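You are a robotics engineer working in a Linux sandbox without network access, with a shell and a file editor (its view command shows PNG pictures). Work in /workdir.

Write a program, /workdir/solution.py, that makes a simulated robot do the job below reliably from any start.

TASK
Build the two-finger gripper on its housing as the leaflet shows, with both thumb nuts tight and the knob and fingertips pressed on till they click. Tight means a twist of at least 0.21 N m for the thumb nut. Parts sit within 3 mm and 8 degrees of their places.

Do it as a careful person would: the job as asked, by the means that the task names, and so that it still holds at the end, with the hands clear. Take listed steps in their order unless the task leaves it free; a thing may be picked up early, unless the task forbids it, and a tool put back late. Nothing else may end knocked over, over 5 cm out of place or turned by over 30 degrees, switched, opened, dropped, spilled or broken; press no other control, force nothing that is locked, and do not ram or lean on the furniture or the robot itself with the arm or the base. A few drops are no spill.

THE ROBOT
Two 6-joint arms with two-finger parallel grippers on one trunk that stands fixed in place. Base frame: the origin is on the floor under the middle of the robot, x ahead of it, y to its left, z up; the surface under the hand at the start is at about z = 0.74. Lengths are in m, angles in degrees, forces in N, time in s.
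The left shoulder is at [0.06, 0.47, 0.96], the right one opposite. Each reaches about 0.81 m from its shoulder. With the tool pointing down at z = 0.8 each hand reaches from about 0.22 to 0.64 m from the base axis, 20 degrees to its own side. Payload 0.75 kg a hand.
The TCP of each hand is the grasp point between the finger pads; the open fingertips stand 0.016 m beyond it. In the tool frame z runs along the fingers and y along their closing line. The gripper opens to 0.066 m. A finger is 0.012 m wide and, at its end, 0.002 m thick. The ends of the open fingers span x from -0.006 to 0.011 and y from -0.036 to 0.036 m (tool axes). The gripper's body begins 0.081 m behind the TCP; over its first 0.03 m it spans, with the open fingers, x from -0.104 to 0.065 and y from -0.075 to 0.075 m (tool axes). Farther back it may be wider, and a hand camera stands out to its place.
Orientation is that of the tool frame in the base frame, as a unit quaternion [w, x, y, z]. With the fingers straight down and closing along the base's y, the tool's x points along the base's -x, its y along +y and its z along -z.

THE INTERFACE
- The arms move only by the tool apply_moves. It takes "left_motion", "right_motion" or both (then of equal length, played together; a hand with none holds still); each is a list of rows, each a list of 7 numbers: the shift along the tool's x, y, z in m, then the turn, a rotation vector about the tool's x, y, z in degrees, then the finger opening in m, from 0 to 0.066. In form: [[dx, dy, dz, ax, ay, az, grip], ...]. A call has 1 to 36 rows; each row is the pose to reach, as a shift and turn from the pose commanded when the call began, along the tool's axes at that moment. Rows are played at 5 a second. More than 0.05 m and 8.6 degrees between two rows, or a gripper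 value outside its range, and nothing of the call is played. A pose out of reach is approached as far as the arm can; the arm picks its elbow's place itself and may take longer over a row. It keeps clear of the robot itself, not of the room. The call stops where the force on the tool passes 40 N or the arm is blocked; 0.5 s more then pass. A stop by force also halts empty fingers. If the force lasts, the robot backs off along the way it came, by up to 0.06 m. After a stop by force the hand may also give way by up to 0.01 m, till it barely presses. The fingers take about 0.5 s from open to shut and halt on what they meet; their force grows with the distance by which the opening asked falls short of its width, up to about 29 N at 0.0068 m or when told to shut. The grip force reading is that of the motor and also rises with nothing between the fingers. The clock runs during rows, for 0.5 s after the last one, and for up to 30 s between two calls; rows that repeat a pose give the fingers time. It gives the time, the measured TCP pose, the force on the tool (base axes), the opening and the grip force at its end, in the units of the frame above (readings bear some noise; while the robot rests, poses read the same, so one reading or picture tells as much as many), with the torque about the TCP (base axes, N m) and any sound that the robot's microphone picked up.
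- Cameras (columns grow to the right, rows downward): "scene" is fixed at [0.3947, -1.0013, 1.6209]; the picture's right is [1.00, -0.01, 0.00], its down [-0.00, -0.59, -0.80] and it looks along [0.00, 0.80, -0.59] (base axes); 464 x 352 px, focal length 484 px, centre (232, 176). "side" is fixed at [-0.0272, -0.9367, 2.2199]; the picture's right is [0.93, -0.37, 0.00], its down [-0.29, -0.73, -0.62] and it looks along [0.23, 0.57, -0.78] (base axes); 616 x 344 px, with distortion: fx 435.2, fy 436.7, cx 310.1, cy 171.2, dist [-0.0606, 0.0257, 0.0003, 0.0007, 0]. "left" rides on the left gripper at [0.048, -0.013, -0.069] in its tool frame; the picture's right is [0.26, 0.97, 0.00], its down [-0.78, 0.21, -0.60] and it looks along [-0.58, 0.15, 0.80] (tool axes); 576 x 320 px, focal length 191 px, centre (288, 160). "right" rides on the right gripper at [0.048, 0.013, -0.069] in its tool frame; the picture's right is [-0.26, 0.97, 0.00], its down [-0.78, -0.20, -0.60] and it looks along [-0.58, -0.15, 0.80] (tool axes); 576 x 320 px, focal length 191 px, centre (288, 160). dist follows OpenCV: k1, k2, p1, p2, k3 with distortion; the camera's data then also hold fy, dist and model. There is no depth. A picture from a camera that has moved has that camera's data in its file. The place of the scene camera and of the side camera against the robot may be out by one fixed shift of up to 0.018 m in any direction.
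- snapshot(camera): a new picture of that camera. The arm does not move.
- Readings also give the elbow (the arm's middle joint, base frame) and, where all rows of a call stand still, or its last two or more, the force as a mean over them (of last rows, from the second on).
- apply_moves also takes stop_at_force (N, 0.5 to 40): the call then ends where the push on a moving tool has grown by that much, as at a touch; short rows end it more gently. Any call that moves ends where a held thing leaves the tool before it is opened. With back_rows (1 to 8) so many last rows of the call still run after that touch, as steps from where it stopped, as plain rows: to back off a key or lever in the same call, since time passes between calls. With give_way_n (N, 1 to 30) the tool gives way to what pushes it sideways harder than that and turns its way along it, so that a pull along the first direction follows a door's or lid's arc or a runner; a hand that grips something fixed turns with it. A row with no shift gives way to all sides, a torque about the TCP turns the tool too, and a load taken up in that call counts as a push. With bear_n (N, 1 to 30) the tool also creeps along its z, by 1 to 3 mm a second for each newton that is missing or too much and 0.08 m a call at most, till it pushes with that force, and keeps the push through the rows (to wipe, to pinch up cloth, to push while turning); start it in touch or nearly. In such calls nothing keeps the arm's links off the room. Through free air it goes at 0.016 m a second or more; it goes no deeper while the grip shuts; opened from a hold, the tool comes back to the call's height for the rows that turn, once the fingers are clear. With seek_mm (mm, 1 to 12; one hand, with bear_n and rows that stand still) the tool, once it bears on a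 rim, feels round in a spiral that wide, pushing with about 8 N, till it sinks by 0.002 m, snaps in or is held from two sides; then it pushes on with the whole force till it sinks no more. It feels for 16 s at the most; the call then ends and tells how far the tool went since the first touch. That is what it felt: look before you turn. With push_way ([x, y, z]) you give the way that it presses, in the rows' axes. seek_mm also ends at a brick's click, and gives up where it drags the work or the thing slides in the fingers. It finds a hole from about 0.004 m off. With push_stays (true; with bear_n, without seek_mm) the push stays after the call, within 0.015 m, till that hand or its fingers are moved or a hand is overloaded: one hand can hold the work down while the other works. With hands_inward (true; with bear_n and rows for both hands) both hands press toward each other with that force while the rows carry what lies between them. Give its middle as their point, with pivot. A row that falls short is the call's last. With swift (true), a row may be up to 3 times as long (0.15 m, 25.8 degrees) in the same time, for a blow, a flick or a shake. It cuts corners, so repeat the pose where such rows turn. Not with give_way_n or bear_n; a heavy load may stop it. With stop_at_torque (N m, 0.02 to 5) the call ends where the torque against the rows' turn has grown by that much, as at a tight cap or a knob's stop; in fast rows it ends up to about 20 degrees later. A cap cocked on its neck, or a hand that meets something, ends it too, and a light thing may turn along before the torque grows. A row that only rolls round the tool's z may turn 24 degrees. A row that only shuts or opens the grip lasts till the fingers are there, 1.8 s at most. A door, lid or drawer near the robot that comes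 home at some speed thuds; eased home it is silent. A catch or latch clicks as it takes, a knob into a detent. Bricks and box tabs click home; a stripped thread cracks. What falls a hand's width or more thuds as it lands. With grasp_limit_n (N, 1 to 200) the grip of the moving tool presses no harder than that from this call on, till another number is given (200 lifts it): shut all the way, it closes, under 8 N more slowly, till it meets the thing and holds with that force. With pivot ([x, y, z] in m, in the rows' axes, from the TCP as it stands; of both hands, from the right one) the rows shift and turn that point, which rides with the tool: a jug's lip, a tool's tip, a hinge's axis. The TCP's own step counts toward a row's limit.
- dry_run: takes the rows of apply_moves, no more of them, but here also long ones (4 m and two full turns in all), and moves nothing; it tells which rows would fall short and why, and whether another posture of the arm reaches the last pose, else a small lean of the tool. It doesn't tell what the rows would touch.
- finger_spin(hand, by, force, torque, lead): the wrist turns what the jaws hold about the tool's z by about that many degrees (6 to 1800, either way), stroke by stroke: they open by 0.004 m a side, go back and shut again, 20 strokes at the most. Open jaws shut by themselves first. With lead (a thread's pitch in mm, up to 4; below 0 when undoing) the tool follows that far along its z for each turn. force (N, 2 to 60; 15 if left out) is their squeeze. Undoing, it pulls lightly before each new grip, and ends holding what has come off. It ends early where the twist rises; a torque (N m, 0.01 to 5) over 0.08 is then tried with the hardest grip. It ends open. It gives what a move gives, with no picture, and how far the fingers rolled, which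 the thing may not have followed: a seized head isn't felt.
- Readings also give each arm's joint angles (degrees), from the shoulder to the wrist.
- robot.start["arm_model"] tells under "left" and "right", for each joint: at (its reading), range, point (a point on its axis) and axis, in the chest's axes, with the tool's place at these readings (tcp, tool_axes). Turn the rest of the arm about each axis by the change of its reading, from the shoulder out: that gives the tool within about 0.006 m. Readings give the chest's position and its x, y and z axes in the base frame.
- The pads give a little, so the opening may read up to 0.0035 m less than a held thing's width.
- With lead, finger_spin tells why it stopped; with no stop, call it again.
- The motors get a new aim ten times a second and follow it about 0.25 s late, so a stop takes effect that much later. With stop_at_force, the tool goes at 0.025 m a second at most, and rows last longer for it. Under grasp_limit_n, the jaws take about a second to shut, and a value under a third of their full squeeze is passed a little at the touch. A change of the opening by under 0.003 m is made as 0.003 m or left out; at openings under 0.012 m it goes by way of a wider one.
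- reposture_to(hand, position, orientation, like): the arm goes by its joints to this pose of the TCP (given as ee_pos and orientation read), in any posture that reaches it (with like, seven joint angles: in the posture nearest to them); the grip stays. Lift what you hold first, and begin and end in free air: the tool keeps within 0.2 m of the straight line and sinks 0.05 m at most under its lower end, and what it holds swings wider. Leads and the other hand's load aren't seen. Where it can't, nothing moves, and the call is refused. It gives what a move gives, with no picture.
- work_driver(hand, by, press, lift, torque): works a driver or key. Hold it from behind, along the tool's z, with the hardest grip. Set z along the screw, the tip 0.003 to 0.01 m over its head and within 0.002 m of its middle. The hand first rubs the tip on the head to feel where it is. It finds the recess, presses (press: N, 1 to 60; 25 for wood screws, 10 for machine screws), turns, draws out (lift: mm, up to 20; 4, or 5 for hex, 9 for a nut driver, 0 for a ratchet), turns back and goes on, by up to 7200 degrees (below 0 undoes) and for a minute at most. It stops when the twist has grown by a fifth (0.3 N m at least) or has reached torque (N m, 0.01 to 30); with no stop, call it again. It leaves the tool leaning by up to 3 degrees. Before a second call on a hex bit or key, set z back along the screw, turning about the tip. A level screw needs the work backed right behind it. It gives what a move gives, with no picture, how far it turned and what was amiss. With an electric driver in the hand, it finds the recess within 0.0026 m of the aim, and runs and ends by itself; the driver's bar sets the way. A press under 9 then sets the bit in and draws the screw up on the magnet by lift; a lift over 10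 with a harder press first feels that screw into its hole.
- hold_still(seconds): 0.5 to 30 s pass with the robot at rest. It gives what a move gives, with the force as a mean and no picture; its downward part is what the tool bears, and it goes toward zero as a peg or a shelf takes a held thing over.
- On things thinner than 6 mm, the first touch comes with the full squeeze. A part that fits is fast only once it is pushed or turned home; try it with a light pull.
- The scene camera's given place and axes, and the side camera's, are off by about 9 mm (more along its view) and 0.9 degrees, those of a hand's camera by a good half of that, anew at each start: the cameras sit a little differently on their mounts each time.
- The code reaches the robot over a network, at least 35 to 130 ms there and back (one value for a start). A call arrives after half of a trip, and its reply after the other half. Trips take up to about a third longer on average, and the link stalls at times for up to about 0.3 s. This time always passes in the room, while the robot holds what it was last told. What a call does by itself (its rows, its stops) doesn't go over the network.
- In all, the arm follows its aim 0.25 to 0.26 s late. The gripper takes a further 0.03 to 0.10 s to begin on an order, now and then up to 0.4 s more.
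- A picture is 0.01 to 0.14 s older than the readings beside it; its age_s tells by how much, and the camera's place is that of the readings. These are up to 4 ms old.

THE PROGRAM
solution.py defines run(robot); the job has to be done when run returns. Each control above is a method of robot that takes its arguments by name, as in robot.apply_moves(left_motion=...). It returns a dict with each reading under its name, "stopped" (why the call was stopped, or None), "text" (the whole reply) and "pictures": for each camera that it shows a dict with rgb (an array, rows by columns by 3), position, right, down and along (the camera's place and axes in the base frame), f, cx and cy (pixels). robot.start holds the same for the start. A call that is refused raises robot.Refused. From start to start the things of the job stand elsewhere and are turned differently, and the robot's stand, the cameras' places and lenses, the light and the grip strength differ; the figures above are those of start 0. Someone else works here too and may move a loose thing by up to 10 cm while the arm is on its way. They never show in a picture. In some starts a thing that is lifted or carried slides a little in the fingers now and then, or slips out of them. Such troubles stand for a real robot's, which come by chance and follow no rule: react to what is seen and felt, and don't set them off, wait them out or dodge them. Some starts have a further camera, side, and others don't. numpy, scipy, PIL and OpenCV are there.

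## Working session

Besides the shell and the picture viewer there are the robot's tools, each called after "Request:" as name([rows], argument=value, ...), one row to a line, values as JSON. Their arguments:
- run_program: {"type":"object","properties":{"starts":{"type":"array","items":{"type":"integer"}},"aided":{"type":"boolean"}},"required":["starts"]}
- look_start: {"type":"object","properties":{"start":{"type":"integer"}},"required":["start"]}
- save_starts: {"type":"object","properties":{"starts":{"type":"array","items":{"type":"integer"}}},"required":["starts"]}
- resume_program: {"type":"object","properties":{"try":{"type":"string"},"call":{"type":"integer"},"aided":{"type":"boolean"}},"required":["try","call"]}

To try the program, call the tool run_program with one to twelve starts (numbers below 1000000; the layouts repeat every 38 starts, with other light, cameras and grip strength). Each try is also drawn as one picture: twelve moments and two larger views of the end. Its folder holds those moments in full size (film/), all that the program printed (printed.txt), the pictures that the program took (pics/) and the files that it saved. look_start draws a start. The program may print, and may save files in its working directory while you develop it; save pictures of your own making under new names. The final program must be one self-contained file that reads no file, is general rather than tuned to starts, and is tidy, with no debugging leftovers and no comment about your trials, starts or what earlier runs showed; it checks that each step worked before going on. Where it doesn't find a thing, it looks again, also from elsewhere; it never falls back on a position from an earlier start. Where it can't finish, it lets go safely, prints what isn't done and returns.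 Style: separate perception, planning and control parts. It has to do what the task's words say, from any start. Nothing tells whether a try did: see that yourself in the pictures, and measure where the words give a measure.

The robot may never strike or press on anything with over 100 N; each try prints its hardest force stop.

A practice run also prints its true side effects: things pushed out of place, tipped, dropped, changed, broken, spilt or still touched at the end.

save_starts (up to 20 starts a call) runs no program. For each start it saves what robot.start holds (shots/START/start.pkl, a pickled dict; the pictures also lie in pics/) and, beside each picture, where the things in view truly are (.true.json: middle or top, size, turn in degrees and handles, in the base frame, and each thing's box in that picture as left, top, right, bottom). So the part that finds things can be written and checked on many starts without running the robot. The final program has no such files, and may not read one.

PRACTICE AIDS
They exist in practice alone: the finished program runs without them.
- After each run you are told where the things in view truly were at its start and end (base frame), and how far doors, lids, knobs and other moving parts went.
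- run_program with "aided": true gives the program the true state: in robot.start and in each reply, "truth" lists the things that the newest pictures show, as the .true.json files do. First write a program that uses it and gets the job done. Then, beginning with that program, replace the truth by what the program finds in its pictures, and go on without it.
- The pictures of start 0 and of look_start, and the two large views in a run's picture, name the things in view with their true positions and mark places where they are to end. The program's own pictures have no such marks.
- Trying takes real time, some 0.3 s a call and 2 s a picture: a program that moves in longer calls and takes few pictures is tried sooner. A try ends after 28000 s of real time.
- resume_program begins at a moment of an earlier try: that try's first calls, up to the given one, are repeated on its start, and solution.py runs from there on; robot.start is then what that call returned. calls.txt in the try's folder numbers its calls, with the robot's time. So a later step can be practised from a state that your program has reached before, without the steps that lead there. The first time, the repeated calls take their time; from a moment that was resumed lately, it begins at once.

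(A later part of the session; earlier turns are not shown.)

Request:
run_program(starts=[56,57,28,29,30,31,32,33,34,35,36,37])

```text
start 56: the program ran to its end; ended at 1254 s after 944 calls; force stops 0; side effects: none; picture: runs/036_start56/film.png
truly, at the start (base frame, m): gripper housing middle [0.404, 0.033, 0.792], turned -90.0 degrees; motor middle [0.216, 0.237, 0.772], turned -1.0 degrees; driver board middle [0.29, 0.352, 0.756], turned -89.0 degrees; capacitor middle [0.249, 0.313, 0.756], turned -83.0 degrees; rack guide middle [0.398, 0.228, 0.755], turned 142.0 degrees; gripper cover middle [0.575, 0.352, 0.744], turned 102.0 degrees; pinion middle [0.315, 0.095, 0.76], turned -101.0 degrees; guide bush middle [0.346, -0.334, 0.748], turned 170.0 degrees; dowel pin middle [0.256, -0.1, 0.753], turned 31.0 degrees; toothed rack middle [0.446, -0.141, 0.76], turned 93.0 degrees; thick washer middle [0.258, 0.008, 0.766], turned -90.0 degrees; gripper finger middle [0.279, 0.177, 0.772], turned -28.0 degrees; dowel pin middle [0.402, -0.12, 0.753], turned 25.0 degrees; toothed rack middle [0.251, -0.224, 0.76], turned -90.0 degrees; thick washer middle [0.258, -0.038, 0.766], turned -90.0 degrees; gripper finger middle [0.541, 0.013, 0.772], turned -115.0 degrees
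truly, at the end (base frame, m): gripper housing middle [0.404, 0.033, 0.792], turned -90.0 degrees; driver board middle [0.404, 0.064, 0.79], turned -90.0 degrees; capacitor middle [0.404, 0.003, 0.79], turned 7.0 degrees; rack guide middle [0.404, 0.033, 0.809], turned 90.0 degrees; gripper cover middle [0.404, 0.032, 0.828], turned 90.0 degrees; guide bush middle [0.404, 0.032, 0.833], turned -71.0 degrees; dowel pin middle [0.422, 0.083, 0.794], turned -134.0 degrees; toothed rack middle [0.411, 0.032, 0.831], turned -90.0 degrees; thick washer middle [0.403, -0.031, 0.834], turned -106.0 degrees; gripper finger middle [0.404, 0.007, 0.866], turned -90.0 degrees; dowel pin middle [0.386, -0.017, 0.794], turned 126.0 degrees; toothed rack middle [0.397, 0.032, 0.831], turned 90.0 degrees; thick washer middle [0.404, 0.096, 0.834], turned -61.0 degrees; gripper finger middle [0.405, 0.057, 0.866], turned 90.0 degrees; pinion knob middle [0.404, 0.033, 0.85], turned 116.0 degrees; thumb nut middle [0.404, 0.096, 0.848], turned -82.0 degrees
The gripper is built; the thumb nuts took 0.31 and 0.34 N m.

start 57: the program ran to its end; ended at 1624 s after 1223 calls; force stops 0; side effects: none; picture: runs/036_start57/film.png
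truly, at the start (base frame, m): gripper housing middle [0.463, 0.096, 0.792], turned -88.0 degrees; motor middle [0.343, 0.505, 0.772], turned 132.0 degrees; driver board middle [0.456, 0.296, 0.756], turned 34.0 degrees; capacitor middle [0.398, 0.254, 0.756], turned 166.0 degrees; rack guide middle [0.598, 0.251, 0.755], turned 104.0 degrees; gripper cover middle [0.6, 0.446, 0.744], turned -147.0 degrees; pinion middle [0.617, 0.061, 0.76], turned 50.0 degrees; guide bush middle [0.416, -0.212, 0.748], turned -176.0 degrees; dowel pin middle [0.295, -0.087, 0.753], turned 11.0 degrees; toothed rack middle [0.515, -0.071, 0.76], turned 76.0 degrees; thick washer middle [0.325, 0.084, 0.766], turned -106.0 degrees; gripper finger middle [0.554, 0.064, 0.772], turned -76.0 degrees; dowel pin middle [0.419, 0.361, 0.753], turned -143.0 degrees; toothed rack middle [0.319, -0.146, 0.76], turned -157.0 degrees; thick washer middle [0.312, 0.039, 0.766], turned -106.0 degrees; gripper finger middle [0.444, -0.083, 0.772], turned 3.0 degrees
truly, at the end (base frame, m): gripper housing middle [0.459, 0.096, 0.792], turned -90.0 degrees; motor middle [0.459, 0.096, 0.799], turned 63.0 degrees; driver board middle [0.46, 0.126, 0.79], turned -90.0 degrees; capacitor middle [0.459, 0.066, 0.79], turned 151.0 degrees; rack guide middle [0.46, 0.096, 0.809], turned 90.0 degrees; gripper cover middle [0.459, 0.096, 0.828], turned 90.0 degrees; pinion middle [0.459, 0.096, 0.831], turned 14.0 degrees; guide bush middle [0.459, 0.096, 0.833], turned -145.0 degrees; dowel pin middle [0.477, 0.146, 0.794], turned 27.0 degrees; toothed rack middle [0.452, 0.096, 0.831], turned 89.0 degrees; thick washer middle [0.459, 0.158, 0.834], turned -105.0 degrees; gripper finger middle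 [0.46, 0.12, 0.866], turned 90.0 degrees; dowel pin middle [0.441, 0.046, 0.794], turned -123.0 degrees; toothed rack middle [0.467, 0.096, 0.831], turned -90.0 degrees; thick washer middle [0.459, 0.033, 0.834], turned -91.0 degrees; gripper finger middle [0.459, 0.071, 0.866], turned -90.0 degrees
Setback with the pinion: the pinion slipped out of the fingers.
Setback with the finger: the finger slipped out of the fingers.
The gripper is built; the thumb nuts took 0.39 and 0.36 N m.

start 28: the program ran to its end; ended at 1327 s after 1078 calls; force stops 0; side effects: none; picture: runs/036_start28/film.png
truly, at the start (base frame, m): gripper housing middle [0.441, 0.066, 0.792], turned -85.0 degrees; motor middle [0.265, 0.15, 0.772], turned 77.0 degrees; driver board middle [0.58, 0.006, 0.756], turned 22.0 degrees; capacitor middle [0.412, 0.343, 0.756], turned 109.0 degrees; rack guide middle [0.431, 0.482, 0.755], turned 6.0 degrees; gripper cover middle [0.52, 0.254, 0.744], turned -134.0 degrees; pinion middle [0.337, -0.23, 0.76], turned 143.0 degrees; guide bush middle [0.285, 0.033, 0.748], turned 140.0 degrees; dowel pin middle [0.31, 0.215, 0.753], turned -115.0 degrees; toothed rack middle [0.406, -0.174, 0.76], turned 112.0 degrees; thick washer middle [0.342, 0.064, 0.766], turned -89.0 degrees; gripper finger middle [0.475, -0.076, 0.772], turned 79.0 degrees; dowel pin middle [0.261, -0.076, 0.753], turned -46.0 degrees; toothed rack middle [0.495, -0.216, 0.76], turned -178.0 degrees; thick washer middle [0.343, 0.018, 0.766], turned -89.0 degrees; gripper finger middle [0.605, -0.283, 0.772], turned -92.0 degrees
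truly, at the end (base frame, m): gripper housing middle [0.44, 0.066, 0.792], turned -86.0 degrees; motor middle [0.44, 0.066, 0.799], turned 81.0 degrees; driver board middle [0.438, 0.096, 0.79], turned 94.0 degrees; capacitor middle [0.443, 0.036, 0.79], turned 130.0 degrees; rack guide middle [0.441, 0.066, 0.809], turned -86.0 degrees; gripper cover middle [0.441, 0.065, 0.828], turned 94.0 degrees; pinion middle [0.44, 0.066, 0.831], turned -109.0 degrees; guide bush middle [0.44, 0.066, 0.833], turned 143.0 degrees; dowel pin middle [0.426, 0.014, 0.794], turned -52.0 degrees; toothed rack middle [0.448, 0.068, 0.831], turned -85.0 degrees; thick washer middle [0.436, 0.129, 0.834], turned -71.0 degrees; gripper finger middle [0.439, 0.09, 0.866], turned 95.0 degrees; dowel pin middle [0.455, 0.117, 0.794], turned 167.0 degrees; toothed rack middle [0.434, 0.065, 0.831], turned 95.0 degrees; thick washer middle [0.445, 0.003, 0.834], turned -86.0 degrees; gripper finger middle [0.443, 0.043, 0.866], turned -85.0 degrees
Setback with the capacitor: the capacitor is not where it was.
The gripper is built; the thumb nuts took 0.35 and 0.34 N m.

start 29: the program ran to its end; ended at 757 s after 614 calls; force stops 0; side effects: gripper washer is still touched; picture: runs/036_start29/film.png
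truly, at the start (base frame, m): gripper housing middle [0.452, -0.144, 0.792], turned 87.0 degrees; motor middle [0.366, -0.28, 0.772], turned 54.0 degrees; driver board middle [0.302, -0.17, 0.756], turned -46.0 degrees; capacitor middle [0.5, 0.115, 0.756], turned -127.0 degrees; rack guide middle [0.592, 0.238, 0.755], turned 166.0 degrees; gripper cover middle [0.606, 0.057, 0.744], turned -27.0 degrees; pinion middle [0.433, -0.421, 0.76], turned -91.0 degrees; guide bush middle [0.492, -0.01, 0.748], turned -162.0 degrees; dowel pin middle [0.3, -0.115, 0.753], turned 146.0 degrees; toothed rack middle [0.467, -0.324, 0.76], turned -49.0 degrees; thick washer middle [0.36, -0.119, 0.766], turned -90.0 degrees; gripper finger middle [0.755, -0.424, 0.772], turned -91.0 degrees; dowel pin middle [0.419, 0.026, 0.753], turned -26.0 degrees; toothed rack middle [0.562, -0.391, 0.76], turned -52.0 degrees; thick washer middle [0.36, -0.165, 0.766], turned -90.0 degrees; gripper finger middle [0.638, -0.33, 0.772], turned -161.0 degrees
truly, at the end (base frame, m): gripper housing middle [0.452, -0.144, 0.792], turned 87.0 degrees; motor middle [0.453, -0.143, 0.799], turned 92.0 degrees; driver board middle [0.451, -0.175, 0.79], turned -93.0 degrees; capacitor middle [0.454, -0.114, 0.79], turned -161.0 degrees; rack guide middle [0.453, -0.144, 0.809], turned -93.0 degrees; gripper cover middle [0.452, -0.143, 0.828], turned 87.0 degrees; pinion middle [0.452, -0.143, 0.831], turned -67.0 degrees; guide bush middle [0.452, -0.143, 0.833], turned 133.0 degrees; dowel pin middle [0.473, -0.095, 0.794], turned 50.0 degrees; toothed rack middle [0.46, -0.143, 0.831], turned -94.0 degrees; thick washer middle [0.36, -0.119, 0.766], turned -90.0 degrees; gripper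 finger middle [0.755, -0.424, 0.772], turned -91.0 degrees; dowel pin middle [0.432, -0.193, 0.794], turned -161.0 degrees; toothed rack middle [0.445, -0.143, 0.831], turned 87.0 degrees; thick washer middle [0.452, -0.088, 1.025], turned -64.0 degrees; gripper finger middle [0.638, -0.33, 0.772], turned -161.0 degrees
Setback with the motor: the motor is not where it was.
Setback with the washer: the washer has shifted too far in the fingers.
Setback with the washer: there is no room to put the washer down.
Setback with the washer: there is no room to put the washer down.
Setback with the washer: there is no room to put the washer down.
Setback with the washer: there is no room to put the washer down.
Setback with the washer: there is no room to put the washer down.
Setback with the washer: there is no room to put the washer down.
Setback with the washer: there is no room to put the washer down.
Setback with the washer: there is no room to put the washer down.
Not finished: there is no room to put the washer down. Still to be done: washer, washer, thumb nut, thumb nut, finger, finger, fingertip, fingertip.
The right hand is not out of the way: there is no room to put the washer down.

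start 30: the program ran to its end; ended at 1108 s after 903 calls; force stops 0; side effects: none; picture: runs/036_start30/film.png
truly, at the start (base frame, m): gripper housing middle [0.38, -0.067, 0.792], turned 110.0 degrees; motor middle [0.514, -0.094, 0.772], turned 3.0 degrees; driver board middle [0.523, 0.046, 0.756], turned 167.0 degrees; capacitor middle [0.283, 0.083, 0.756], turned 153.0 degrees; rack guide middle [0.4, 0.121, 0.755], turned 175.0 degrees; gripper cover middle [0.434, 0.326, 0.744], turned -73.0 degrees; pinion middle [0.244, -0.2, 0.76], turned 103.0 degrees; guide bush middle [0.571, -0.211, 0.748], turned -36.0 degrees; dowel pin middle [0.56, -0.111, 0.753], turned -2.0 degrees; toothed rack middle [0.482, -0.326, 0.76], turned 75.0 degrees; thick washer middle [0.23, -0.028, 0.766], turned -85.0 degrees; gripper finger middle [0.499, -0.242, 0.772], turned -17.0 degrees; dowel pin middle [0.517, -0.027, 0.753], turned -23.0 degrees; toothed rack middle [0.42, -0.45, 0.76], turned -136.0 degrees; thick washer middle [0.234, -0.074, 0.766], turned -85.0 degrees; gripper finger middle [0.296, -0.263, 0.772], turned 19.0 degrees
truly, at the end (base frame, m): gripper housing middle [0.377, -0.068, 0.792], turned 111.0 degrees; motor middle [0.377, -0.068, 0.799], turned 40.0 degrees; driver board middle [0.388, -0.096, 0.79], turned 111.0 degrees; capacitor middle [0.366, -0.04, 0.79], turned 160.0 degrees; rack guide middle [0.377, -0.068, 0.809], turned 111.0 degrees; gripper cover middle [0.377, -0.067, 0.828], turned -69.0 degrees; pinion middle [0.377, -0.067, 0.831], turned -18.0 degrees; guide bush middle [0.377, -0.068, 0.833], turned 14.0 degrees; toothed rack middle [0.371, -0.07, 0.831], turned 111.0 degrees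; thick washer middle [0.399, -0.126, 0.834], turned 126.0 degrees; gripper finger middle [0.386, -0.09, 0.866], turned -68.0 degrees; toothed rack middle [0.384, -0.065, 0.831], turned -68.0 degrees; thick washer middle [0.354, -0.009, 0.834], turned 140.0 degrees; gripper finger middle [0.368, -0.044, 0.866], turned 111.0 degrees; pinion knob middle [0.377, -0.067, 0.85], turned 60.0 degrees; thumb nut middle [0.354, -0.009, 0.848], turned -108.0 degrees
The gripper is built; the thumb nuts took 0.31 and 0.30 N m.

start 31: the program ran to its end; ended at 1312 s after 1076 calls; force stops 0; side effects: none; picture: runs/036_start31/film.png
truly, at the start (base frame, m): gripper housing middle [0.429, -0.071, 0.792], turned -94.0 degrees; motor middle [0.269, 0.132, 0.772], turned -164.0 degrees; driver board middle [0.275, 0.077, 0.756], turned 54.0 degrees; capacitor middle [0.324, 0.084, 0.756], turned 2.0 degrees; rack guide middle [0.352, 0.317, 0.755], turned -65.0 degrees; gripper cover middle [0.532, 0.106, 0.744], turned 92.0 degrees; pinion middle [0.473, -0.285, 0.76], turned -100.0 degrees; guide bush middle [0.55, -0.23, 0.748], turned -179.0 degrees; dowel pin middle [0.519, -0.163, 0.753], turned -155.0 degrees; toothed rack middle [0.336, -0.336, 0.76], turned -177.0 degrees; thick washer middle [0.323, -0.09, 0.766], turned -92.0 degrees; gripper finger middle [0.509, -0.45, 0.772], turned -114.0 degrees; dowel pin middle [0.548, -0.019, 0.753], turned -113.0 degrees; toothed rack middle [0.678, -0.302, 0.76], turned 70.0 degrees; thick washer middle [0.322, -0.136, 0.766], turned -92.0 degrees; gripper finger middle [0.53, -0.085, 0.772], turned 25.0 degrees
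truly, at the end (base frame, m): gripper housing middle [0.429, -0.071, 0.792], turned -94.0 degrees; motor middle [0.429, -0.071, 0.799], turned 177.0 degrees; rack guide middle [0.428, -0.071, 0.809], turned -94.0 degrees; gripper cover middle [0.429, -0.071, 0.828], turned 86.0 degrees; pinion middle [0.429, -0.071, 0.831], turned -95.0 degrees; guide bush middle [0.429, -0.071, 0.833], turned -152.0 degrees; dowel pin middle [0.407, -0.12, 0.794], turned -54.0 degrees; toothed rack middle [0.436, -0.071, 0.831], turned -94.0 degrees; thick washer middle [0.424, -0.134, 0.834], turned -154.0 degrees; gripper finger middle [0.426, -0.096, 0.866], turned -94.0 degrees; dowel pin middle [0.45, -0.023, 0.794], turned -88.0 degrees; toothed rack middle [0.421, -0.07, 0.831], turned 86.0 degrees; thick washer middle [0.433, -0.008, 0.834], turned -94.0 degrees; gripper finger middle [0.431, -0.045, 0.866], turned 86.0 degrees; pinion knob middle [0.429, -0.071, 0.85], turned -145.0 degrees; thumb nut middle [0.433, -0.008, 0.848], turned 121.0 degrees
Setback with the rack guide: the rack guide is not where it was.
The gripper is built; the thumb nuts took 0.31 and 0.29 N m.

start 32: the program ran to its end; ended at 1036 s after 558 calls; force stops 0; side effects: none; picture: runs/036_start32/film.png
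truly, at the start (base frame, m): gripper housing middle [0.407, -0.026, 0.792], turned 96.0 degrees; motor middle [0.269, 0.306, 0.772], turned -172.0 degrees; driver board middle [0.428, 0.136, 0.756], turned 6.0 degrees; capacitor middle [0.489, 0.285, 0.756], turned 139.0 degrees; rack guide middle [0.363, 0.169, 0.755], turned -97.0 degrees; gripper cover middle [0.48, 0.376, 0.744], turned -163.0 degrees; pinion middle [0.558, -0.214, 0.76], turned -22.0 degrees; guide bush middle [0.287, -0.37, 0.748], turned 80.0 degrees; dowel pin middle [0.282, -0.019, 0.753], turned 26.0 degrees; toothed rack middle [0.212, -0.157, 0.76], turned 77.0 degrees; thick washer middle [0.225, -0.029, 0.766], turned -83.0 degrees; gripper finger middle [0.388, -0.258, 0.772], turned 100.0 degrees; dowel pin middle [0.506, -0.006, 0.753], turned -169.0 degrees; toothed rack middle [0.659, -0.286, 0.76], turned 113.0 degrees; thick washer middle [0.231, -0.075, 0.766], turned -83.0 degrees; gripper finger middle [0.446, -0.243, 0.772], turned 85.0 degrees
truly, at the end (base frame, m): gripper housing middle [0.407, -0.026, 0.792], turned 96.0 degrees; motor middle [0.407, -0.026, 0.799], turned 95.0 degrees; driver board middle [0.41, -0.056, 0.79], turned -84.0 degrees; capacitor middle [0.404, 0.003, 0.79], turned 115.0 degrees; rack guide middle [0.407, -0.027, 0.809], turned -84.0 degrees; gripper cover middle [0.48, 0.376, 0.744], turned -163.0 degrees; pinion middle [0.407, -0.026, 0.831], turned -9.0 degrees; guide bush middle [0.287, -0.37, 0.748], turned 80.0 degrees; toothed rack middle [0.399, -0.027, 0.831], turned 96.0 degrees; thick washer middle [0.225, -0.029, 0.766], turned -83.0 degrees; gripper finger middle [0.388, -0.258, 0.772], turned 100.0 degrees; toothed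 rack middle [0.758, -0.257, 0.746], turned 89.0 degrees; thick washer middle [0.231, -0.075, 0.766], turned -83.0 degrees; gripper finger middle [0.446, -0.243, 0.772], turned 85.0 degrees; pinion knob middle [0.281, -0.248, 0.746], turned -80.0 degrees; thumb nut middle [0.507, 0.064, 0.752], turned -150.0 degrees
Setback with the motor: the motor slipped out of the fingers.
Setback with the rack: the rack slipped out of the fingers.
Setback with the rack: the rack can't be reached.
Setback with the rack: the rack can't be reached.
Setback with the rack: the rack can't be reached.
Setback with the rack: the rack can't be reached.
Setback with the rack: the rack can't be reached.
Setback with the rack: the rack can't be reached.
Setback with the rack: the rack can't be reached.
Setback with the rack: the rack can't be reached.
Setback with the rack: the rack can't be reached.
Not finished: the rack can't be reached. Still to be done: rack, cover, guide bush, knob, washer, washer, thumb nut, thumb nut, finger, finger, fingertip, fingertip.

start 33: the program ran to its end; ended at 1227 s after 1012 calls; force stops 0; side effects: none; picture: runs/036_start33/film.png
truly, at the start (base frame, m): gripper housing middle [0.39, -0.001, 0.792], turned -96.0 degrees; motor middle [0.562, 0.118, 0.772], turned 150.0 degrees; driver board middle [0.491, 0.278, 0.756], turned 76.0 degrees; capacitor middle [0.204, 0.284, 0.756], turned 47.0 degrees; rack guide middle [0.443, 0.197, 0.755], turned -13.0 degrees; gripper cover middle [0.337, 0.431, 0.744], turned -172.0 degrees; pinion middle [0.566, -0.055, 0.76], turned -41.0 degrees; guide bush middle [0.38, -0.332, 0.748], turned 115.0 degrees; dowel pin middle [0.363, -0.212, 0.753], turned -76.0 degrees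; toothed rack middle [0.483, -0.169, 0.76], turned -107.0 degrees; thick washer middle [0.275, -0.083, 0.766], turned -75.0 degrees; gripper finger middle [0.411, -0.413, 0.772], turned -44.0 degrees; dowel pin middle [0.292, 0.076, 0.753], turned 171.0 degrees; toothed rack middle [0.577, -0.243, 0.76], turned 61.0 degrees; thick washer middle [0.287, -0.128, 0.766], turned -75.0 degrees; gripper finger middle [0.416, -0.222, 0.772], turned 132.0 degrees
truly, at the end (base frame, m): gripper housing middle [0.389, -0.001, 0.792], turned -96.0 degrees; motor middle [0.389, -0.002, 0.799], turned 113.0 degrees; driver board middle [0.393, 0.03, 0.79], turned 84.0 degrees; capacitor middle [0.386, -0.031, 0.79], turned 175.0 degrees; rack guide middle [0.389, -0.001, 0.809], turned -96.0 degrees; gripper cover middle [0.389, -0.001, 0.828], turned -96.0 degrees; pinion middle [0.389, -0.002, 0.831], turned -24.0 degrees; guide bush middle [0.389, -0.002, 0.833], turned 67.0 degrees; toothed rack middle [0.397, -0.003, 0.831], turned -96.0 degrees; thick washer middle [0.382, -0.064, 0.834], turned -81.0 degrees; gripper finger middle [0.392, 0.025, 0.866], turned 84.0 degrees; dowel pin middle [0.412, 0.046, 0.794], turned -166.0 degrees; toothed rack middle [0.382, 0.0, 0.831], turned 84.0 degrees; thick washer middle [0.396, 0.062, 0.834], turned -22.0 degrees; gripper finger middle [0.387, -0.027, 0.866], turned -96.0 degrees; pinion knob middle [0.389, -0.002, 0.85], turned 149.0 degrees
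The gripper is built; the thumb nuts took 0.33 and 0.30 N m.

start 34: the program ran to its end; ended at 1205 s after 978 calls; force stops 0; side effects: none; picture: runs/036_start34/film.png
truly, at the start (base frame, m): gripper housing middle [0.377, 0.087, 0.792], turned 85.0 degrees; motor middle [0.55, -0.008, 0.772], turned -179.0 degrees; driver board middle [0.278, 0.271, 0.756], turned -175.0 degrees; capacitor middle [0.319, 0.343, 0.756], turned 174.0 degrees; rack guide middle [0.423, 0.295, 0.755], turned -85.0 degrees; gripper cover middle [0.532, 0.18, 0.744], turned 86.0 degrees; pinion middle [0.277, -0.196, 0.76], turned -94.0 degrees; guide bush middle [0.423, -0.062, 0.748], turned 67.0 degrees; dowel pin middle [0.3, -0.102, 0.753], turned -29.0 degrees; toothed rack middle [0.359, -0.111, 0.76], turned 1.0 degrees; thick washer middle [0.236, 0.1, 0.766], turned -80.0 degrees; gripper finger middle [0.201, -0.138, 0.772], turned -129.0 degrees; dowel pin middle [0.465, 0.143, 0.753], turned -123.0 degrees; toothed rack middle [0.675, -0.211, 0.76], turned 82.0 degrees; thick washer middle [0.245, 0.055, 0.766], turned -80.0 degrees; gripper finger middle [0.539, -0.185, 0.772], turned -5.0 degrees
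truly, at the end (base frame, m): gripper housing middle [0.377, 0.087, 0.792], turned 85.0 degrees; motor middle [0.376, 0.087, 0.799], turned -154.0 degrees; driver board middle [0.374, 0.055, 0.79], turned 85.0 degrees; capacitor middle [0.379, 0.116, 0.79], turned 155.0 degrees; rack guide middle [0.377, 0.087, 0.809], turned -95.0 degrees; gripper cover middle [0.377, 0.087, 0.828], turned 85.0 degrees; pinion middle [0.376, 0.087, 0.831], turned -169.0 degrees; guide bush middle [0.376, 0.087, 0.833], turned 68.0 degrees; toothed rack middle [0.369, 0.087, 0.831], turned 85.0 degrees; thick washer middle [0.371, 0.024, 0.834], turned 40.0 degrees; gripper finger middle [0.375, 0.062, 0.866], turned -95.0 degrees; toothed rack middle [0.384, 0.087, 0.831], turned -95.0 degrees; thick washer middle [0.382, 0.149, 0.834], turned 70.0 degrees; gripper finger middle [0.379, 0.111, 0.866], turned 85.0 degrees; pinion knob middle [0.376, 0.087, 0.85], turned 78.0 degrees; thumb nut middle [0.382, 0.149, 0.848], turned 82.0 degrees
The gripper is built; the thumb nuts took 0.35 and 0.31 N m.

start 35: the program ran to its end; ended at 117 s after 74 calls; force stops 0; side effects: none; picture: runs/036_start35/film.png
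truly, at the start (base frame, m): gripper housing middle [0.388, 0.148, 0.792], turned -105.0 degrees; motor middle [0.508, 0.134, 0.772], turned 0.0 degrees; driver board middle [0.2, 0.404, 0.756], turned -78.0 degrees; capacitor middle [0.51, 0.184, 0.756], turned -57.0 degrees; rack guide middle [0.315, 0.491, 0.755], turned -143.0 degrees; gripper cover middle [0.511, 0.345, 0.744], turned 140.0 degrees; pinion middle [0.201, 0.095, 0.76], turned -71.0 degrees; guide bush middle [0.429, -0.202, 0.748], turned 28.0 degrees; dowel pin middle [0.56, 0.156, 0.753], turned -114.0 degrees; toothed rack middle [0.259, -0.228, 0.76], turned 166.0 degrees; thick washer middle [0.277, 0.149, 0.766], turned -89.0 degrees; gripper finger middle [0.263, 0.04, 0.772], turned -164.0 degrees; dowel pin middle [0.371, -0.147, 0.753], turned -96.0 degrees; toothed rack middle [0.563, -0.095, 0.76], turned -57.0 degrees; thick washer middle [0.278, 0.103, 0.766], turned -89.0 degrees; gripper finger middle [0.354, -0.028, 0.772], turned -35.0 degrees
truly, at the end (base frame, m): gripper housing middle [0.388, 0.148, 0.792], turned -105.0 degrees; motor middle [0.508, 0.134, 0.772], turned 0.0 degrees; driver board middle [0.2, 0.404, 0.756], turned -78.0 degrees; capacitor middle [0.51, 0.184, 0.756], turned -57.0 degrees; rack guide middle [0.315, 0.491, 0.755], turned -143.0 degrees; gripper cover middle [0.511, 0.345, 0.744], turned 140.0 degrees; pinion middle [0.201, 0.095, 0.76], turned -71.0 degrees; guide bush middle [0.429, -0.202, 0.748], turned 28.0 degrees; dowel pin middle [0.56, 0.156, 0.753], turned -114.0 degrees; toothed rack middle [0.259, -0.228, 0.76], turned 166.0 degrees; thick washer middle [0.277, 0.149, 0.766], turned -89.0 degrees; gripper finger middle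 [0.263, 0.04, 0.772], turned -164.0 degrees; dowel pin middle [0.371, -0.147, 0.753], turned -96.0 degrees; toothed rack middle [0.563, -0.095, 0.76], turned -57.0 degrees; thick washer middle [0.278, 0.103, 0.766], turned -89.0 degrees; gripper finger middle [0.354, -0.028, 0.772], turned -35.0 degrees
Not finished: the hand was stopped on its way. Still to be done: driver board, capacitor, motor, dowel pin, dowel pin, rack guide, pinion, rack, rack, cover, guide bush, knob, washer, washer, thumb nut, thumb nut, finger, finger, fingertip, fingertip.

start 36: the program ran to its end; ended at 1211 s after 967 calls; force stops 0; side effects: none; picture: runs/036_start36/film.png
truly, at the start (base frame, m): gripper housing middle [0.395, 0.051, 0.792], turned -87.0 degrees; motor middle [0.357, -0.139, 0.772], turned 1.0 degrees; driver board middle [0.437, 0.347, 0.756], turned 107.0 degrees; capacitor middle [0.402, 0.407, 0.756], turned 35.0 degrees; rack guide middle [0.307, 0.197, 0.755], turned 3.0 degrees; gripper cover middle [0.497, 0.281, 0.744], turned 5.0 degrees; pinion middle [0.421, -0.148, 0.76], turned -44.0 degrees; guide bush middle [0.492, 0.01, 0.748], turned -37.0 degrees; toothed rack middle [0.245, -0.126, 0.76], turned 61.0 degrees; thick washer middle [0.256, 0.038, 0.766], turned -91.0 degrees; gripper finger middle [0.33, -0.208, 0.772], turned 135.0 degrees; dowel pin middle [0.251, 0.311, 0.753], turned -136.0 degrees; toothed rack middle [0.516, -0.288, 0.76], turned -103.0 degrees; thick washer middle [0.254, -0.008, 0.766], turned -91.0 degrees; gripper finger middle [0.495, -0.102, 0.772], turned 62.0 degrees; pinion knob middle [0.352, -0.272, 0.746], turned -51.0 degrees
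truly, at the end (base frame, m): gripper housing middle [0.395, 0.051, 0.792], turned -87.0 degrees; motor middle [0.395, 0.051, 0.799], turned 50.0 degrees; driver board middle [0.393, 0.082, 0.79], turned 93.0 degrees; capacitor middle [0.397, 0.021, 0.79], turned -51.0 degrees; rack guide middle [0.395, 0.05, 0.809], turned -87.0 degrees; gripper cover middle [0.395, 0.051, 0.828], turned -87.0 degrees; pinion middle [0.395, 0.051, 0.831], turned -8.0 degrees; guide bush middle [0.395, 0.052, 0.833], turned -12.0 degrees; toothed rack middle [0.388, 0.051, 0.831], turned 93.0 degrees; thick washer middle [0.399, -0.013, 0.834], turned -117.0 degrees; gripper finger middle [0.397, 0.026, 0.866], turned -86.0 degrees; toothed rack middle [0.402, 0.051, 0.831], turned -86.0 degrees; thick washer middle [0.391, 0.114, 0.834], turned -72.0 degrees; gripper finger middle [0.394, 0.076, 0.866], turned 93.0 degrees; pinion knob middle [0.395, 0.051, 0.85], turned -93.0 degrees; thumb nut middle [0.398, -0.012, 0.848], turned 113.0 degrees
Setback with the thumb nut: the thumb nut is not where it was.
The gripper is built; the thumb nuts took 0.38 and 0.41 N m.

start 37: the program ran to its end; ended at 1162 s after 488 calls; force stops 0; side effects: none; picture: runs/036_start37/film.png
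truly, at the start (base frame, m): gripper housing middle [0.461, -0.05, 0.792], turned -94.0 degrees; motor middle [0.306, 0.299, 0.772], turned -155.0 degrees; driver board middle [0.311, 0.098, 0.756], turned -167.0 degrees; capacitor middle [0.365, 0.139, 0.756], turned 19.0 degrees; rack guide middle [0.462, 0.226, 0.755], turned 74.0 degrees; gripper cover middle [0.609, 0.177, 0.744], turned 58.0 degrees; pinion middle [0.596, -0.368, 0.76], turned -34.0 degrees; guide bush middle [0.254, -0.037, 0.748], turned 102.0 degrees; dowel pin middle [0.356, 0.336, 0.753], turned 95.0 degrees; toothed rack middle [0.363, -0.38, 0.76], turned 171.0 degrees; thick washer middle [0.31, -0.173, 0.766], turned -92.0 degrees; gripper finger middle [0.557, 0.051, 0.772], turned -45.0 degrees; dowel pin middle [0.464, -0.326, 0.753], turned 46.0 degrees; toothed rack middle [0.616, -0.155, 0.76], turned -100.0 degrees; thick washer middle [0.308, -0.219, 0.766], turned -92.0 degrees; gripper finger middle [0.526, -0.348, 0.772], turned 81.0 degrees
truly, at the end (base frame, m): gripper housing middle [0.461, -0.05, 0.792], turned -94.0 degrees; motor middle [0.461, -0.049, 0.799], turned -83.0 degrees; driver board middle [0.463, -0.019, 0.79], turned 86.0 degrees; capacitor middle [0.459, -0.079, 0.79], turned 120.0 degrees; rack guide middle [0.323, 0.097, 0.755], turned 90.0 degrees; gripper cover middle [0.609, 0.177, 0.744], turned 58.0 degrees; pinion middle [0.596, -0.368, 0.76], turned -34.0 degrees; guide bush middle [0.254, -0.037, 0.748], turned 102.0 degrees; dowel pin middle [0.44, -0.098, 0.794], turned -42.0 degrees; toothed rack middle [0.363, -0.38, 0.76], turned 171.0 degrees; thick washer middle [0.31, -0.173, 0.766], turned -92.0 degrees; gripper finger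 middle [0.557, 0.051, 0.772], turned -45.0 degrees; dowel pin middle [0.464, -0.326, 0.753], turned 46.0 degrees; toothed rack middle [0.616, -0.155, 0.76], turned -100.0 degrees; thick washer middle [0.308, -0.219, 0.766], turned -92.0 degrees; gripper finger middle [0.526, -0.348, 0.772], turned 81.0 degrees
Setback with the dowel pin: the dowel pin is not where it was.
Setback with the dowel pin: the dowel pin can't be reached.
Setback with the dowel pin: the dowel pin can't be reached.
Setback with the dowel pin: the dowel pin can't be reached.
Setback with the dowel pin: the dowel pin can't be reached.
Setback with the dowel pin: the dowel pin can't be reached.
Setback with the dowel pin: the dowel pin can't be reached.
Setback with the dowel pin: the dowel pin can't be reached.
Setback with the dowel pin: the dowel pin can't be reached.
Not finished: the dowel pin can't be reached. Still to be done: dowel pin, rack guide, pinion, rack, rack, cover, guide bush, knob, washer, washer, thumb nut, thumb nut, finger, finger, fingertip, fingertip.
```

```bash
cd /workdir; ls runs/036_start35 | head -20; tail -12 runs/036_start35/calls.txt | cut -c1-400; ls runs/036_start35/pics | wc -l
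```

```text
calls.txt
film
film.png
pics
printed.txt
solution.py
63 71.3 s apply_moves
64 74.7 s apply_moves
65 74.8 s snapshot
66 77.1 s apply_moves
67 77.2 s snapshot
68 79.5 s apply_moves
69 79.6 s snapshot
70 112.6 s apply_moves
71 112.8 s snapshot
72 113.6 s apply_moves
73 114.5 s reposture_to
74 116.7 s apply_moves
74
```

View /workdir/runs/036_start35/film.png

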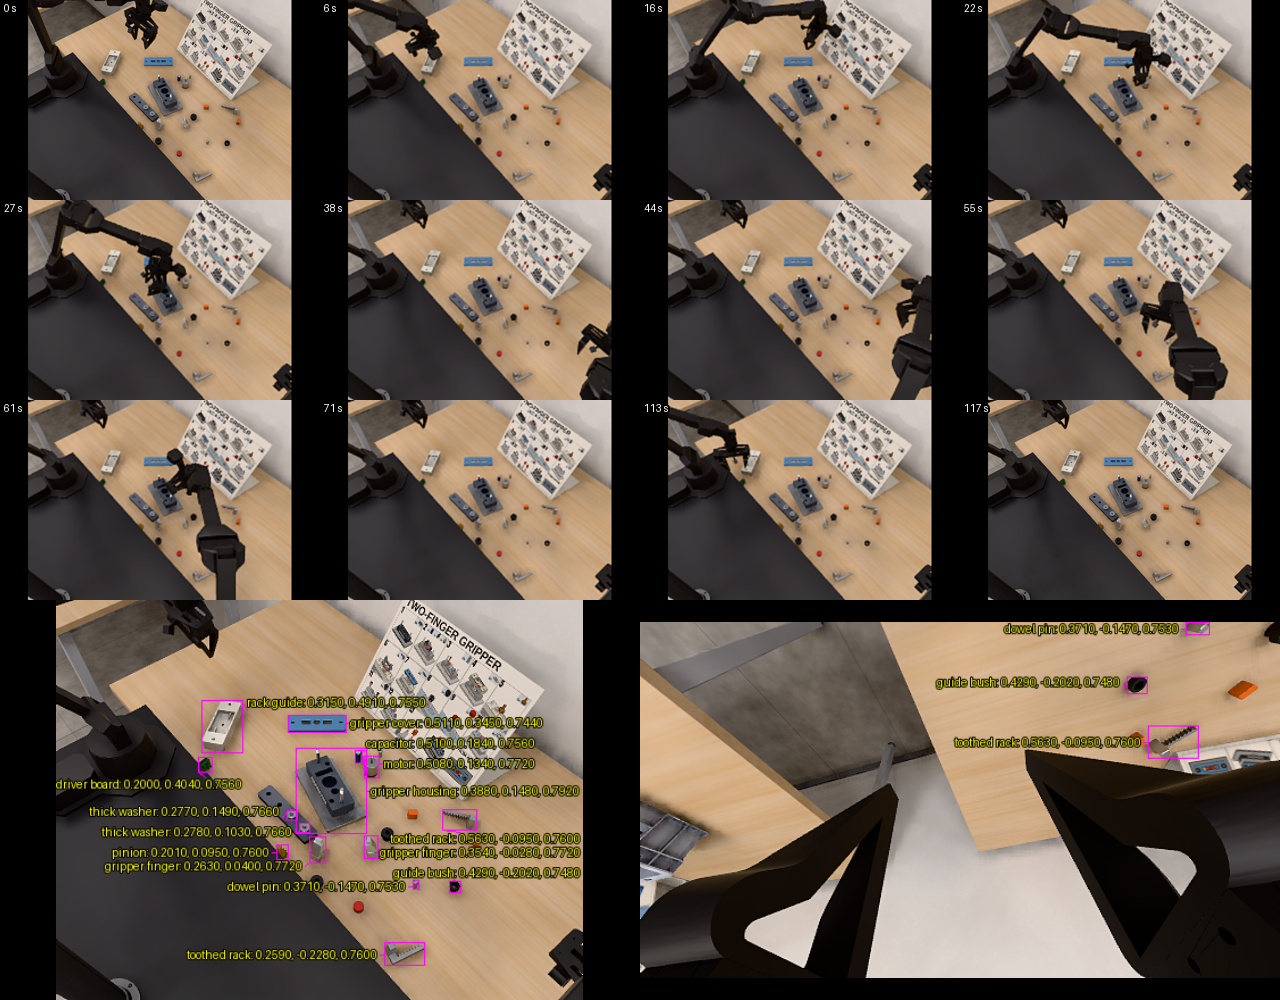

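```bash
cd /workdir; wc -l src/*; cat src/i_cell.py
```

```text
    87 src/a_geometry.py
   151 src/b_shapes.py
    48 src/c_hand.py
   111 src/c_parts.py
    77 src/d_kinematics.py
   432 src/e_vision.py
   340 src/f_finding.py
    98 src/g_planning.py
   270 src/g_planning2.py
    78 src/g_planning3.py
   218 src/h_control.py
   213 src/i_cell.py
   641 src/j_job.py
  2764 total


# ======================================================================================
# Control: both arms among the things
# ======================================================================================

class Setback(Exception):
    """A step did not go as planned."""


class Cell:
    """The robot's arms and what is known of the things before it."""

    def __init__(self, robot):
        self.arms = {side: Arm(robot, side) for side in SHOULDERS}
        self.scene = scene = Scene(list(self.arms.values()))
        self.parked, self.doubted, self.surveyed = set(), set(), False
        self.housing = scene.add(HOUSING)
        for kind in INVENTORY:
            thing = scene.add(kind)
            if kind is HOLDER:
                self.holder = thing
                for peg in PEGS:
                    scene.put(scene.add(WASHER), thing, peg, ON_PEG)

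    def held(self, arm):
        return next((t for t in self.scene.things if t.parent is arm and not t.lost), None)

    def obstacles(self, but=(), more=()):
        bodies = self.scene.fixtures + self.scene.standing(but) + list(more)
        if not self.surveyed:
            bodies.append((UNSEEN, frame(TABLE * UP)))
        elif self.housing.lost:
            top = self.scene.with_load(self.housing).high[2] / MM
            bodies.append((Shape(block("slate", 380, 300, 0, top), spacing=200), self.housing.pose()))
        return Obstacles(bodies)

    def outline(self, arm):
        points, margins = hand_points(max(arm.grip, arm.opening))
        part = self.held(arm)
        if part:
            load = carry(part.local, part.shape.points[::7])
            points, margins = np.vstack([points, load]), np.r_[margins, np.zeros(len(load))]
        return points, margins

    def check_hold(self, arm):
        """Makes sure that the held part is still there. One that has sunk away and been caught by a narrower end is let go."""
        part = self.held(arm)
        if part and arm.opening < part.narrowest:
            self.scene.put(part, None, part.pose(), spread(1, 1))
            part.lost = True
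            note('  slip, opening %.1f' % (arm.opening * 1e3), arm.pose()[:3, 3]) #D
            arm.set_grip(part.narrowest + 4 * MM)
            raise Setback(f"the {part.kind.name} slipped out of the fingers")

    def rise(self, arm, height):
        """Lifts the hand straight up, or as near to that as it can reach."""
        goal = drawn_in(arm.side, raised(arm.pose(), height), 0, 0)
        arm.glide(goal, free=False)
        self.check_hold(arm)
        if not arm.anchored:
            arm.anchor()
        if arm.error(goal, PAD)[2] > 6 * MM:
            note('  rise short', mmdeg(arm.error(goal, PAD))) #D
            arm.glide(goal, free=False)
            self.check_hold(arm)

    def travel(self, arm, goal, opening=None):
        if not arm.anchored:
            arm.anchor()
        if opening is not None:
            arm.grip = opening
        route = plan_route(arm.side, arm.pose(), goal, self.obstacles(), *self.outline(arm))
        if route is None:
            raise Setback("the hand has no free way")
        self.parked.discard(arm)
        arrived = arm.follow([q - arm.offsets for q in route], swift=True, rest=1)
        note('travel stopped', sound(arm.reply), arm.force, arm.opening) if not arrived else 0 #D
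        self.check_hold(arm)
        if not arrived:
            raise Setback("the hand was stopped on its way")

    def park(self, arm):
        if arm not in self.parked:
            self.travel(arm, frame([0.30, SHOULDERS[arm.side][1], 1.03], leaning(0, 10)))
            self.parked.add(arm)

    def sides(self):
        """Both sides, first that of an arm that is not parked."""
        return sorted(self.arms, key=lambda side: self.arms[side] in self.parked)

    def use(self, side):
        """The arm of that side, once the other is out of its way."""
        for arm in self.arms.values():
            if arm.side != side:
                self.park(arm)
        return self.arms[side]

    def see(self, arm, thing=None):
        """Takes a picture in, with an eye to the held part and to one more thing. Returns how well each thing fitted it."""
        self.check_hold(arm)
        scene, view, part = self.scene, arm.look(), self.held(arm)
        T0 = view.T.copy() #D
        scene.follow(arm, view.q)
        if part:
            scene.track(view, part)
        if thing:
            scene.catch(view, thing)
        fits = scene.observe(view)
        for seen, fit in fits.items():
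            if isinstance(seen, Thing) and seen.parent is None and fit.seen > 15:
                (self.doubted.add if fit.quality < seen.least - 0.2 else self.doubted.discard)(seen)
        record(self, view, fits, T0) #D
        return fits

    def confirm(self, arm, thing):
        """Looks at a thing and makes sure that it, and what stands near it, is where it was."""
        fits = self.see(arm, thing if thing.parent is None else thing.parent)
        fit = fits.get(thing, Fit())
        if fit.seen > 5 and fit.quality < thing.least:
            self.doubted.add(thing)
            raise Setback(f"the {thing.kind.name} is not where it was")
        if not self.held(arm) and any(np.linalg.norm(t.middle() - thing.middle()) < 0.12 for t in self.doubted):
            raise Setback(f"something beside the {thing.kind.name} is not where it was")
        return fits

    def sweep(self, height, swing):
        """Pictures of the whole table."""
        views = []
        for side in self.sides():
            arm = self.use(side)
            for pose in sweep_poses(side, height, swing) if not self.held(arm) else ():
                if self.obstacles().clearance(pose, *hand_points(FULL_OPENING)) > 12 * MM:
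                    self.travel(arm, pose, FULL_OPENING)
                    views.append(arm.look())
                    record(self, views[-1]) #D
        return views

    def views_of(self, point, distance, count, sides=SHOULDERS):
        """Pictures of a point from several sides, by a hand that holds nothing."""
        outlines = {side: hand_points(FULL_OPENING) for side in sides if not self.held(self.arms[side])}
        side, poses = viewpoints(point, distance, count, self.obstacles(), outlines)
        views = []
        for pose in poses:
            self.travel(self.use(side), pose, FULL_OPENING)
            views.append(self.arms[side].look())
            record(self, views[-1]) #D
        return views

    def survey(self):
        """Finds the housing, by it each arm's errors, and then everything else."""
        survey = Survey(self.scene)
        for height, swing in SWEEP_VARIANTS:
            survey.add(self.sweep(height, swing))
            if self.housing.lost and survey.locate(self.housing):
                for side in self.sides():
                    survey.calibrate(self.housing, self.views_of(self.housing.middle(), 0.14, 3, [side]))
                survey.lay_out(self.housing)
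                self.surveyed = True
            if self.surveyed and self.identify(survey, WHOLE_TABLE):
                break
        if not self.surveyed:
            raise Setback("the housing was not found")

    def identify(self, survey, region):
        """Enters the lost things that a survey shows in a region, after a closer look where it leaves doubt."""
        lost = [thing for thing in self.scene.things if thing.lost]
        for thing in lost:
            if thing.kind is WASHER and not self.holder.lost:
                survey.find_on_pegs(thing, self.holder)
            found = survey.candidates(thing, region) if thing.lost else []
            note('  find', thing.kind.name, *['%.0f e%.2f c%.2f %s' % (f.score, f.edges, f.colour, f.middle[:2] * 1e3) for f in found[:2]]) if not found or not found[0].certain or region is not WHOLE_TABLE else 0 #D
            if found and found[0].certain:
                survey.enter(thing, found[0])
        for thing in lost:
            tried = []
            while thing.lost and len(tried) < 3:
                fresh = [s.middle[:2] for s in survey.candidates(thing, region)
                         if s.score > 0 and all(np.linalg.norm(s.middle[:2] - place) > 0.025 for place in tried)]
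                if not fresh:
                    break
                tried.append(fresh[0])
                survey.add(self.views_of(np.r_[fresh[0], TABLE + 0.01], 0.11 + thing.shape.radius / 2, 3))
                for sighting in survey.candidates(thing, around(fresh[0], 0.04))[:1]:
                    note('  again', thing.kind.name, '%.0f e%.2f c%.2f %s' % (sighting.score, sighting.edges, sighting.colour, sighting.middle[:2] * 1e3), sighting.likely) #D
                    if sighting.score > 6:
                        survey.enter(thing, sighting)
        return not any(thing.lost for thing in lost)

    def find_lost(self, kinds):
        """Looks for what is in doubt, and for lost things of these kinds: round the last place, then on the whole table."""
        self.doubted |= {self.holder for thing in self.doubted if thing.parent is self.holder}
        was = {thing: thing.middle() for thing in self.doubted}
        for thing in self.doubted:
            thing.lost, thing.searches = True, 0
        self.doubted, survey = set(), Survey(self.scene)
        wanted = [t for t in self.scene.things if t.lost and (t in was or t.kind in kinds) and t.searches < len(SWEEP_VARIANTS)]
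        for thing in wanted:
            if thing.lost and thing.was_seen() and not thing.searches:
                place = thing.middle()[:2]
                survey.add(self.views_of(np.r_[place, TABLE], 0.21 if thing is self.housing else 0.155, 4))
                self.identify(survey, around(place, 0.15))
        wanted = [thing for thing in wanted if thing.lost]
        if wanted:
            height, swing = SWEEP_VARIANTS[wanted[0].searches]
            survey.add(self.sweep(height + 0.02, swing))
            self.identify(survey, WHOLE_TABLE)
            for thing in wanted:
                thing.searches = (thing.searches + 1) * thing.lost
        for thing, middle in was.items():
            note('REFOUND', thing.kind.name, thing.lost, (thing.middle() - middle) * 1e3) #D
            if not thing.lost and np.linalg.norm(thing.middle() - middle) < 4 * MM:
                thing.least = max(thing.least - 0.12, 0.15)
```

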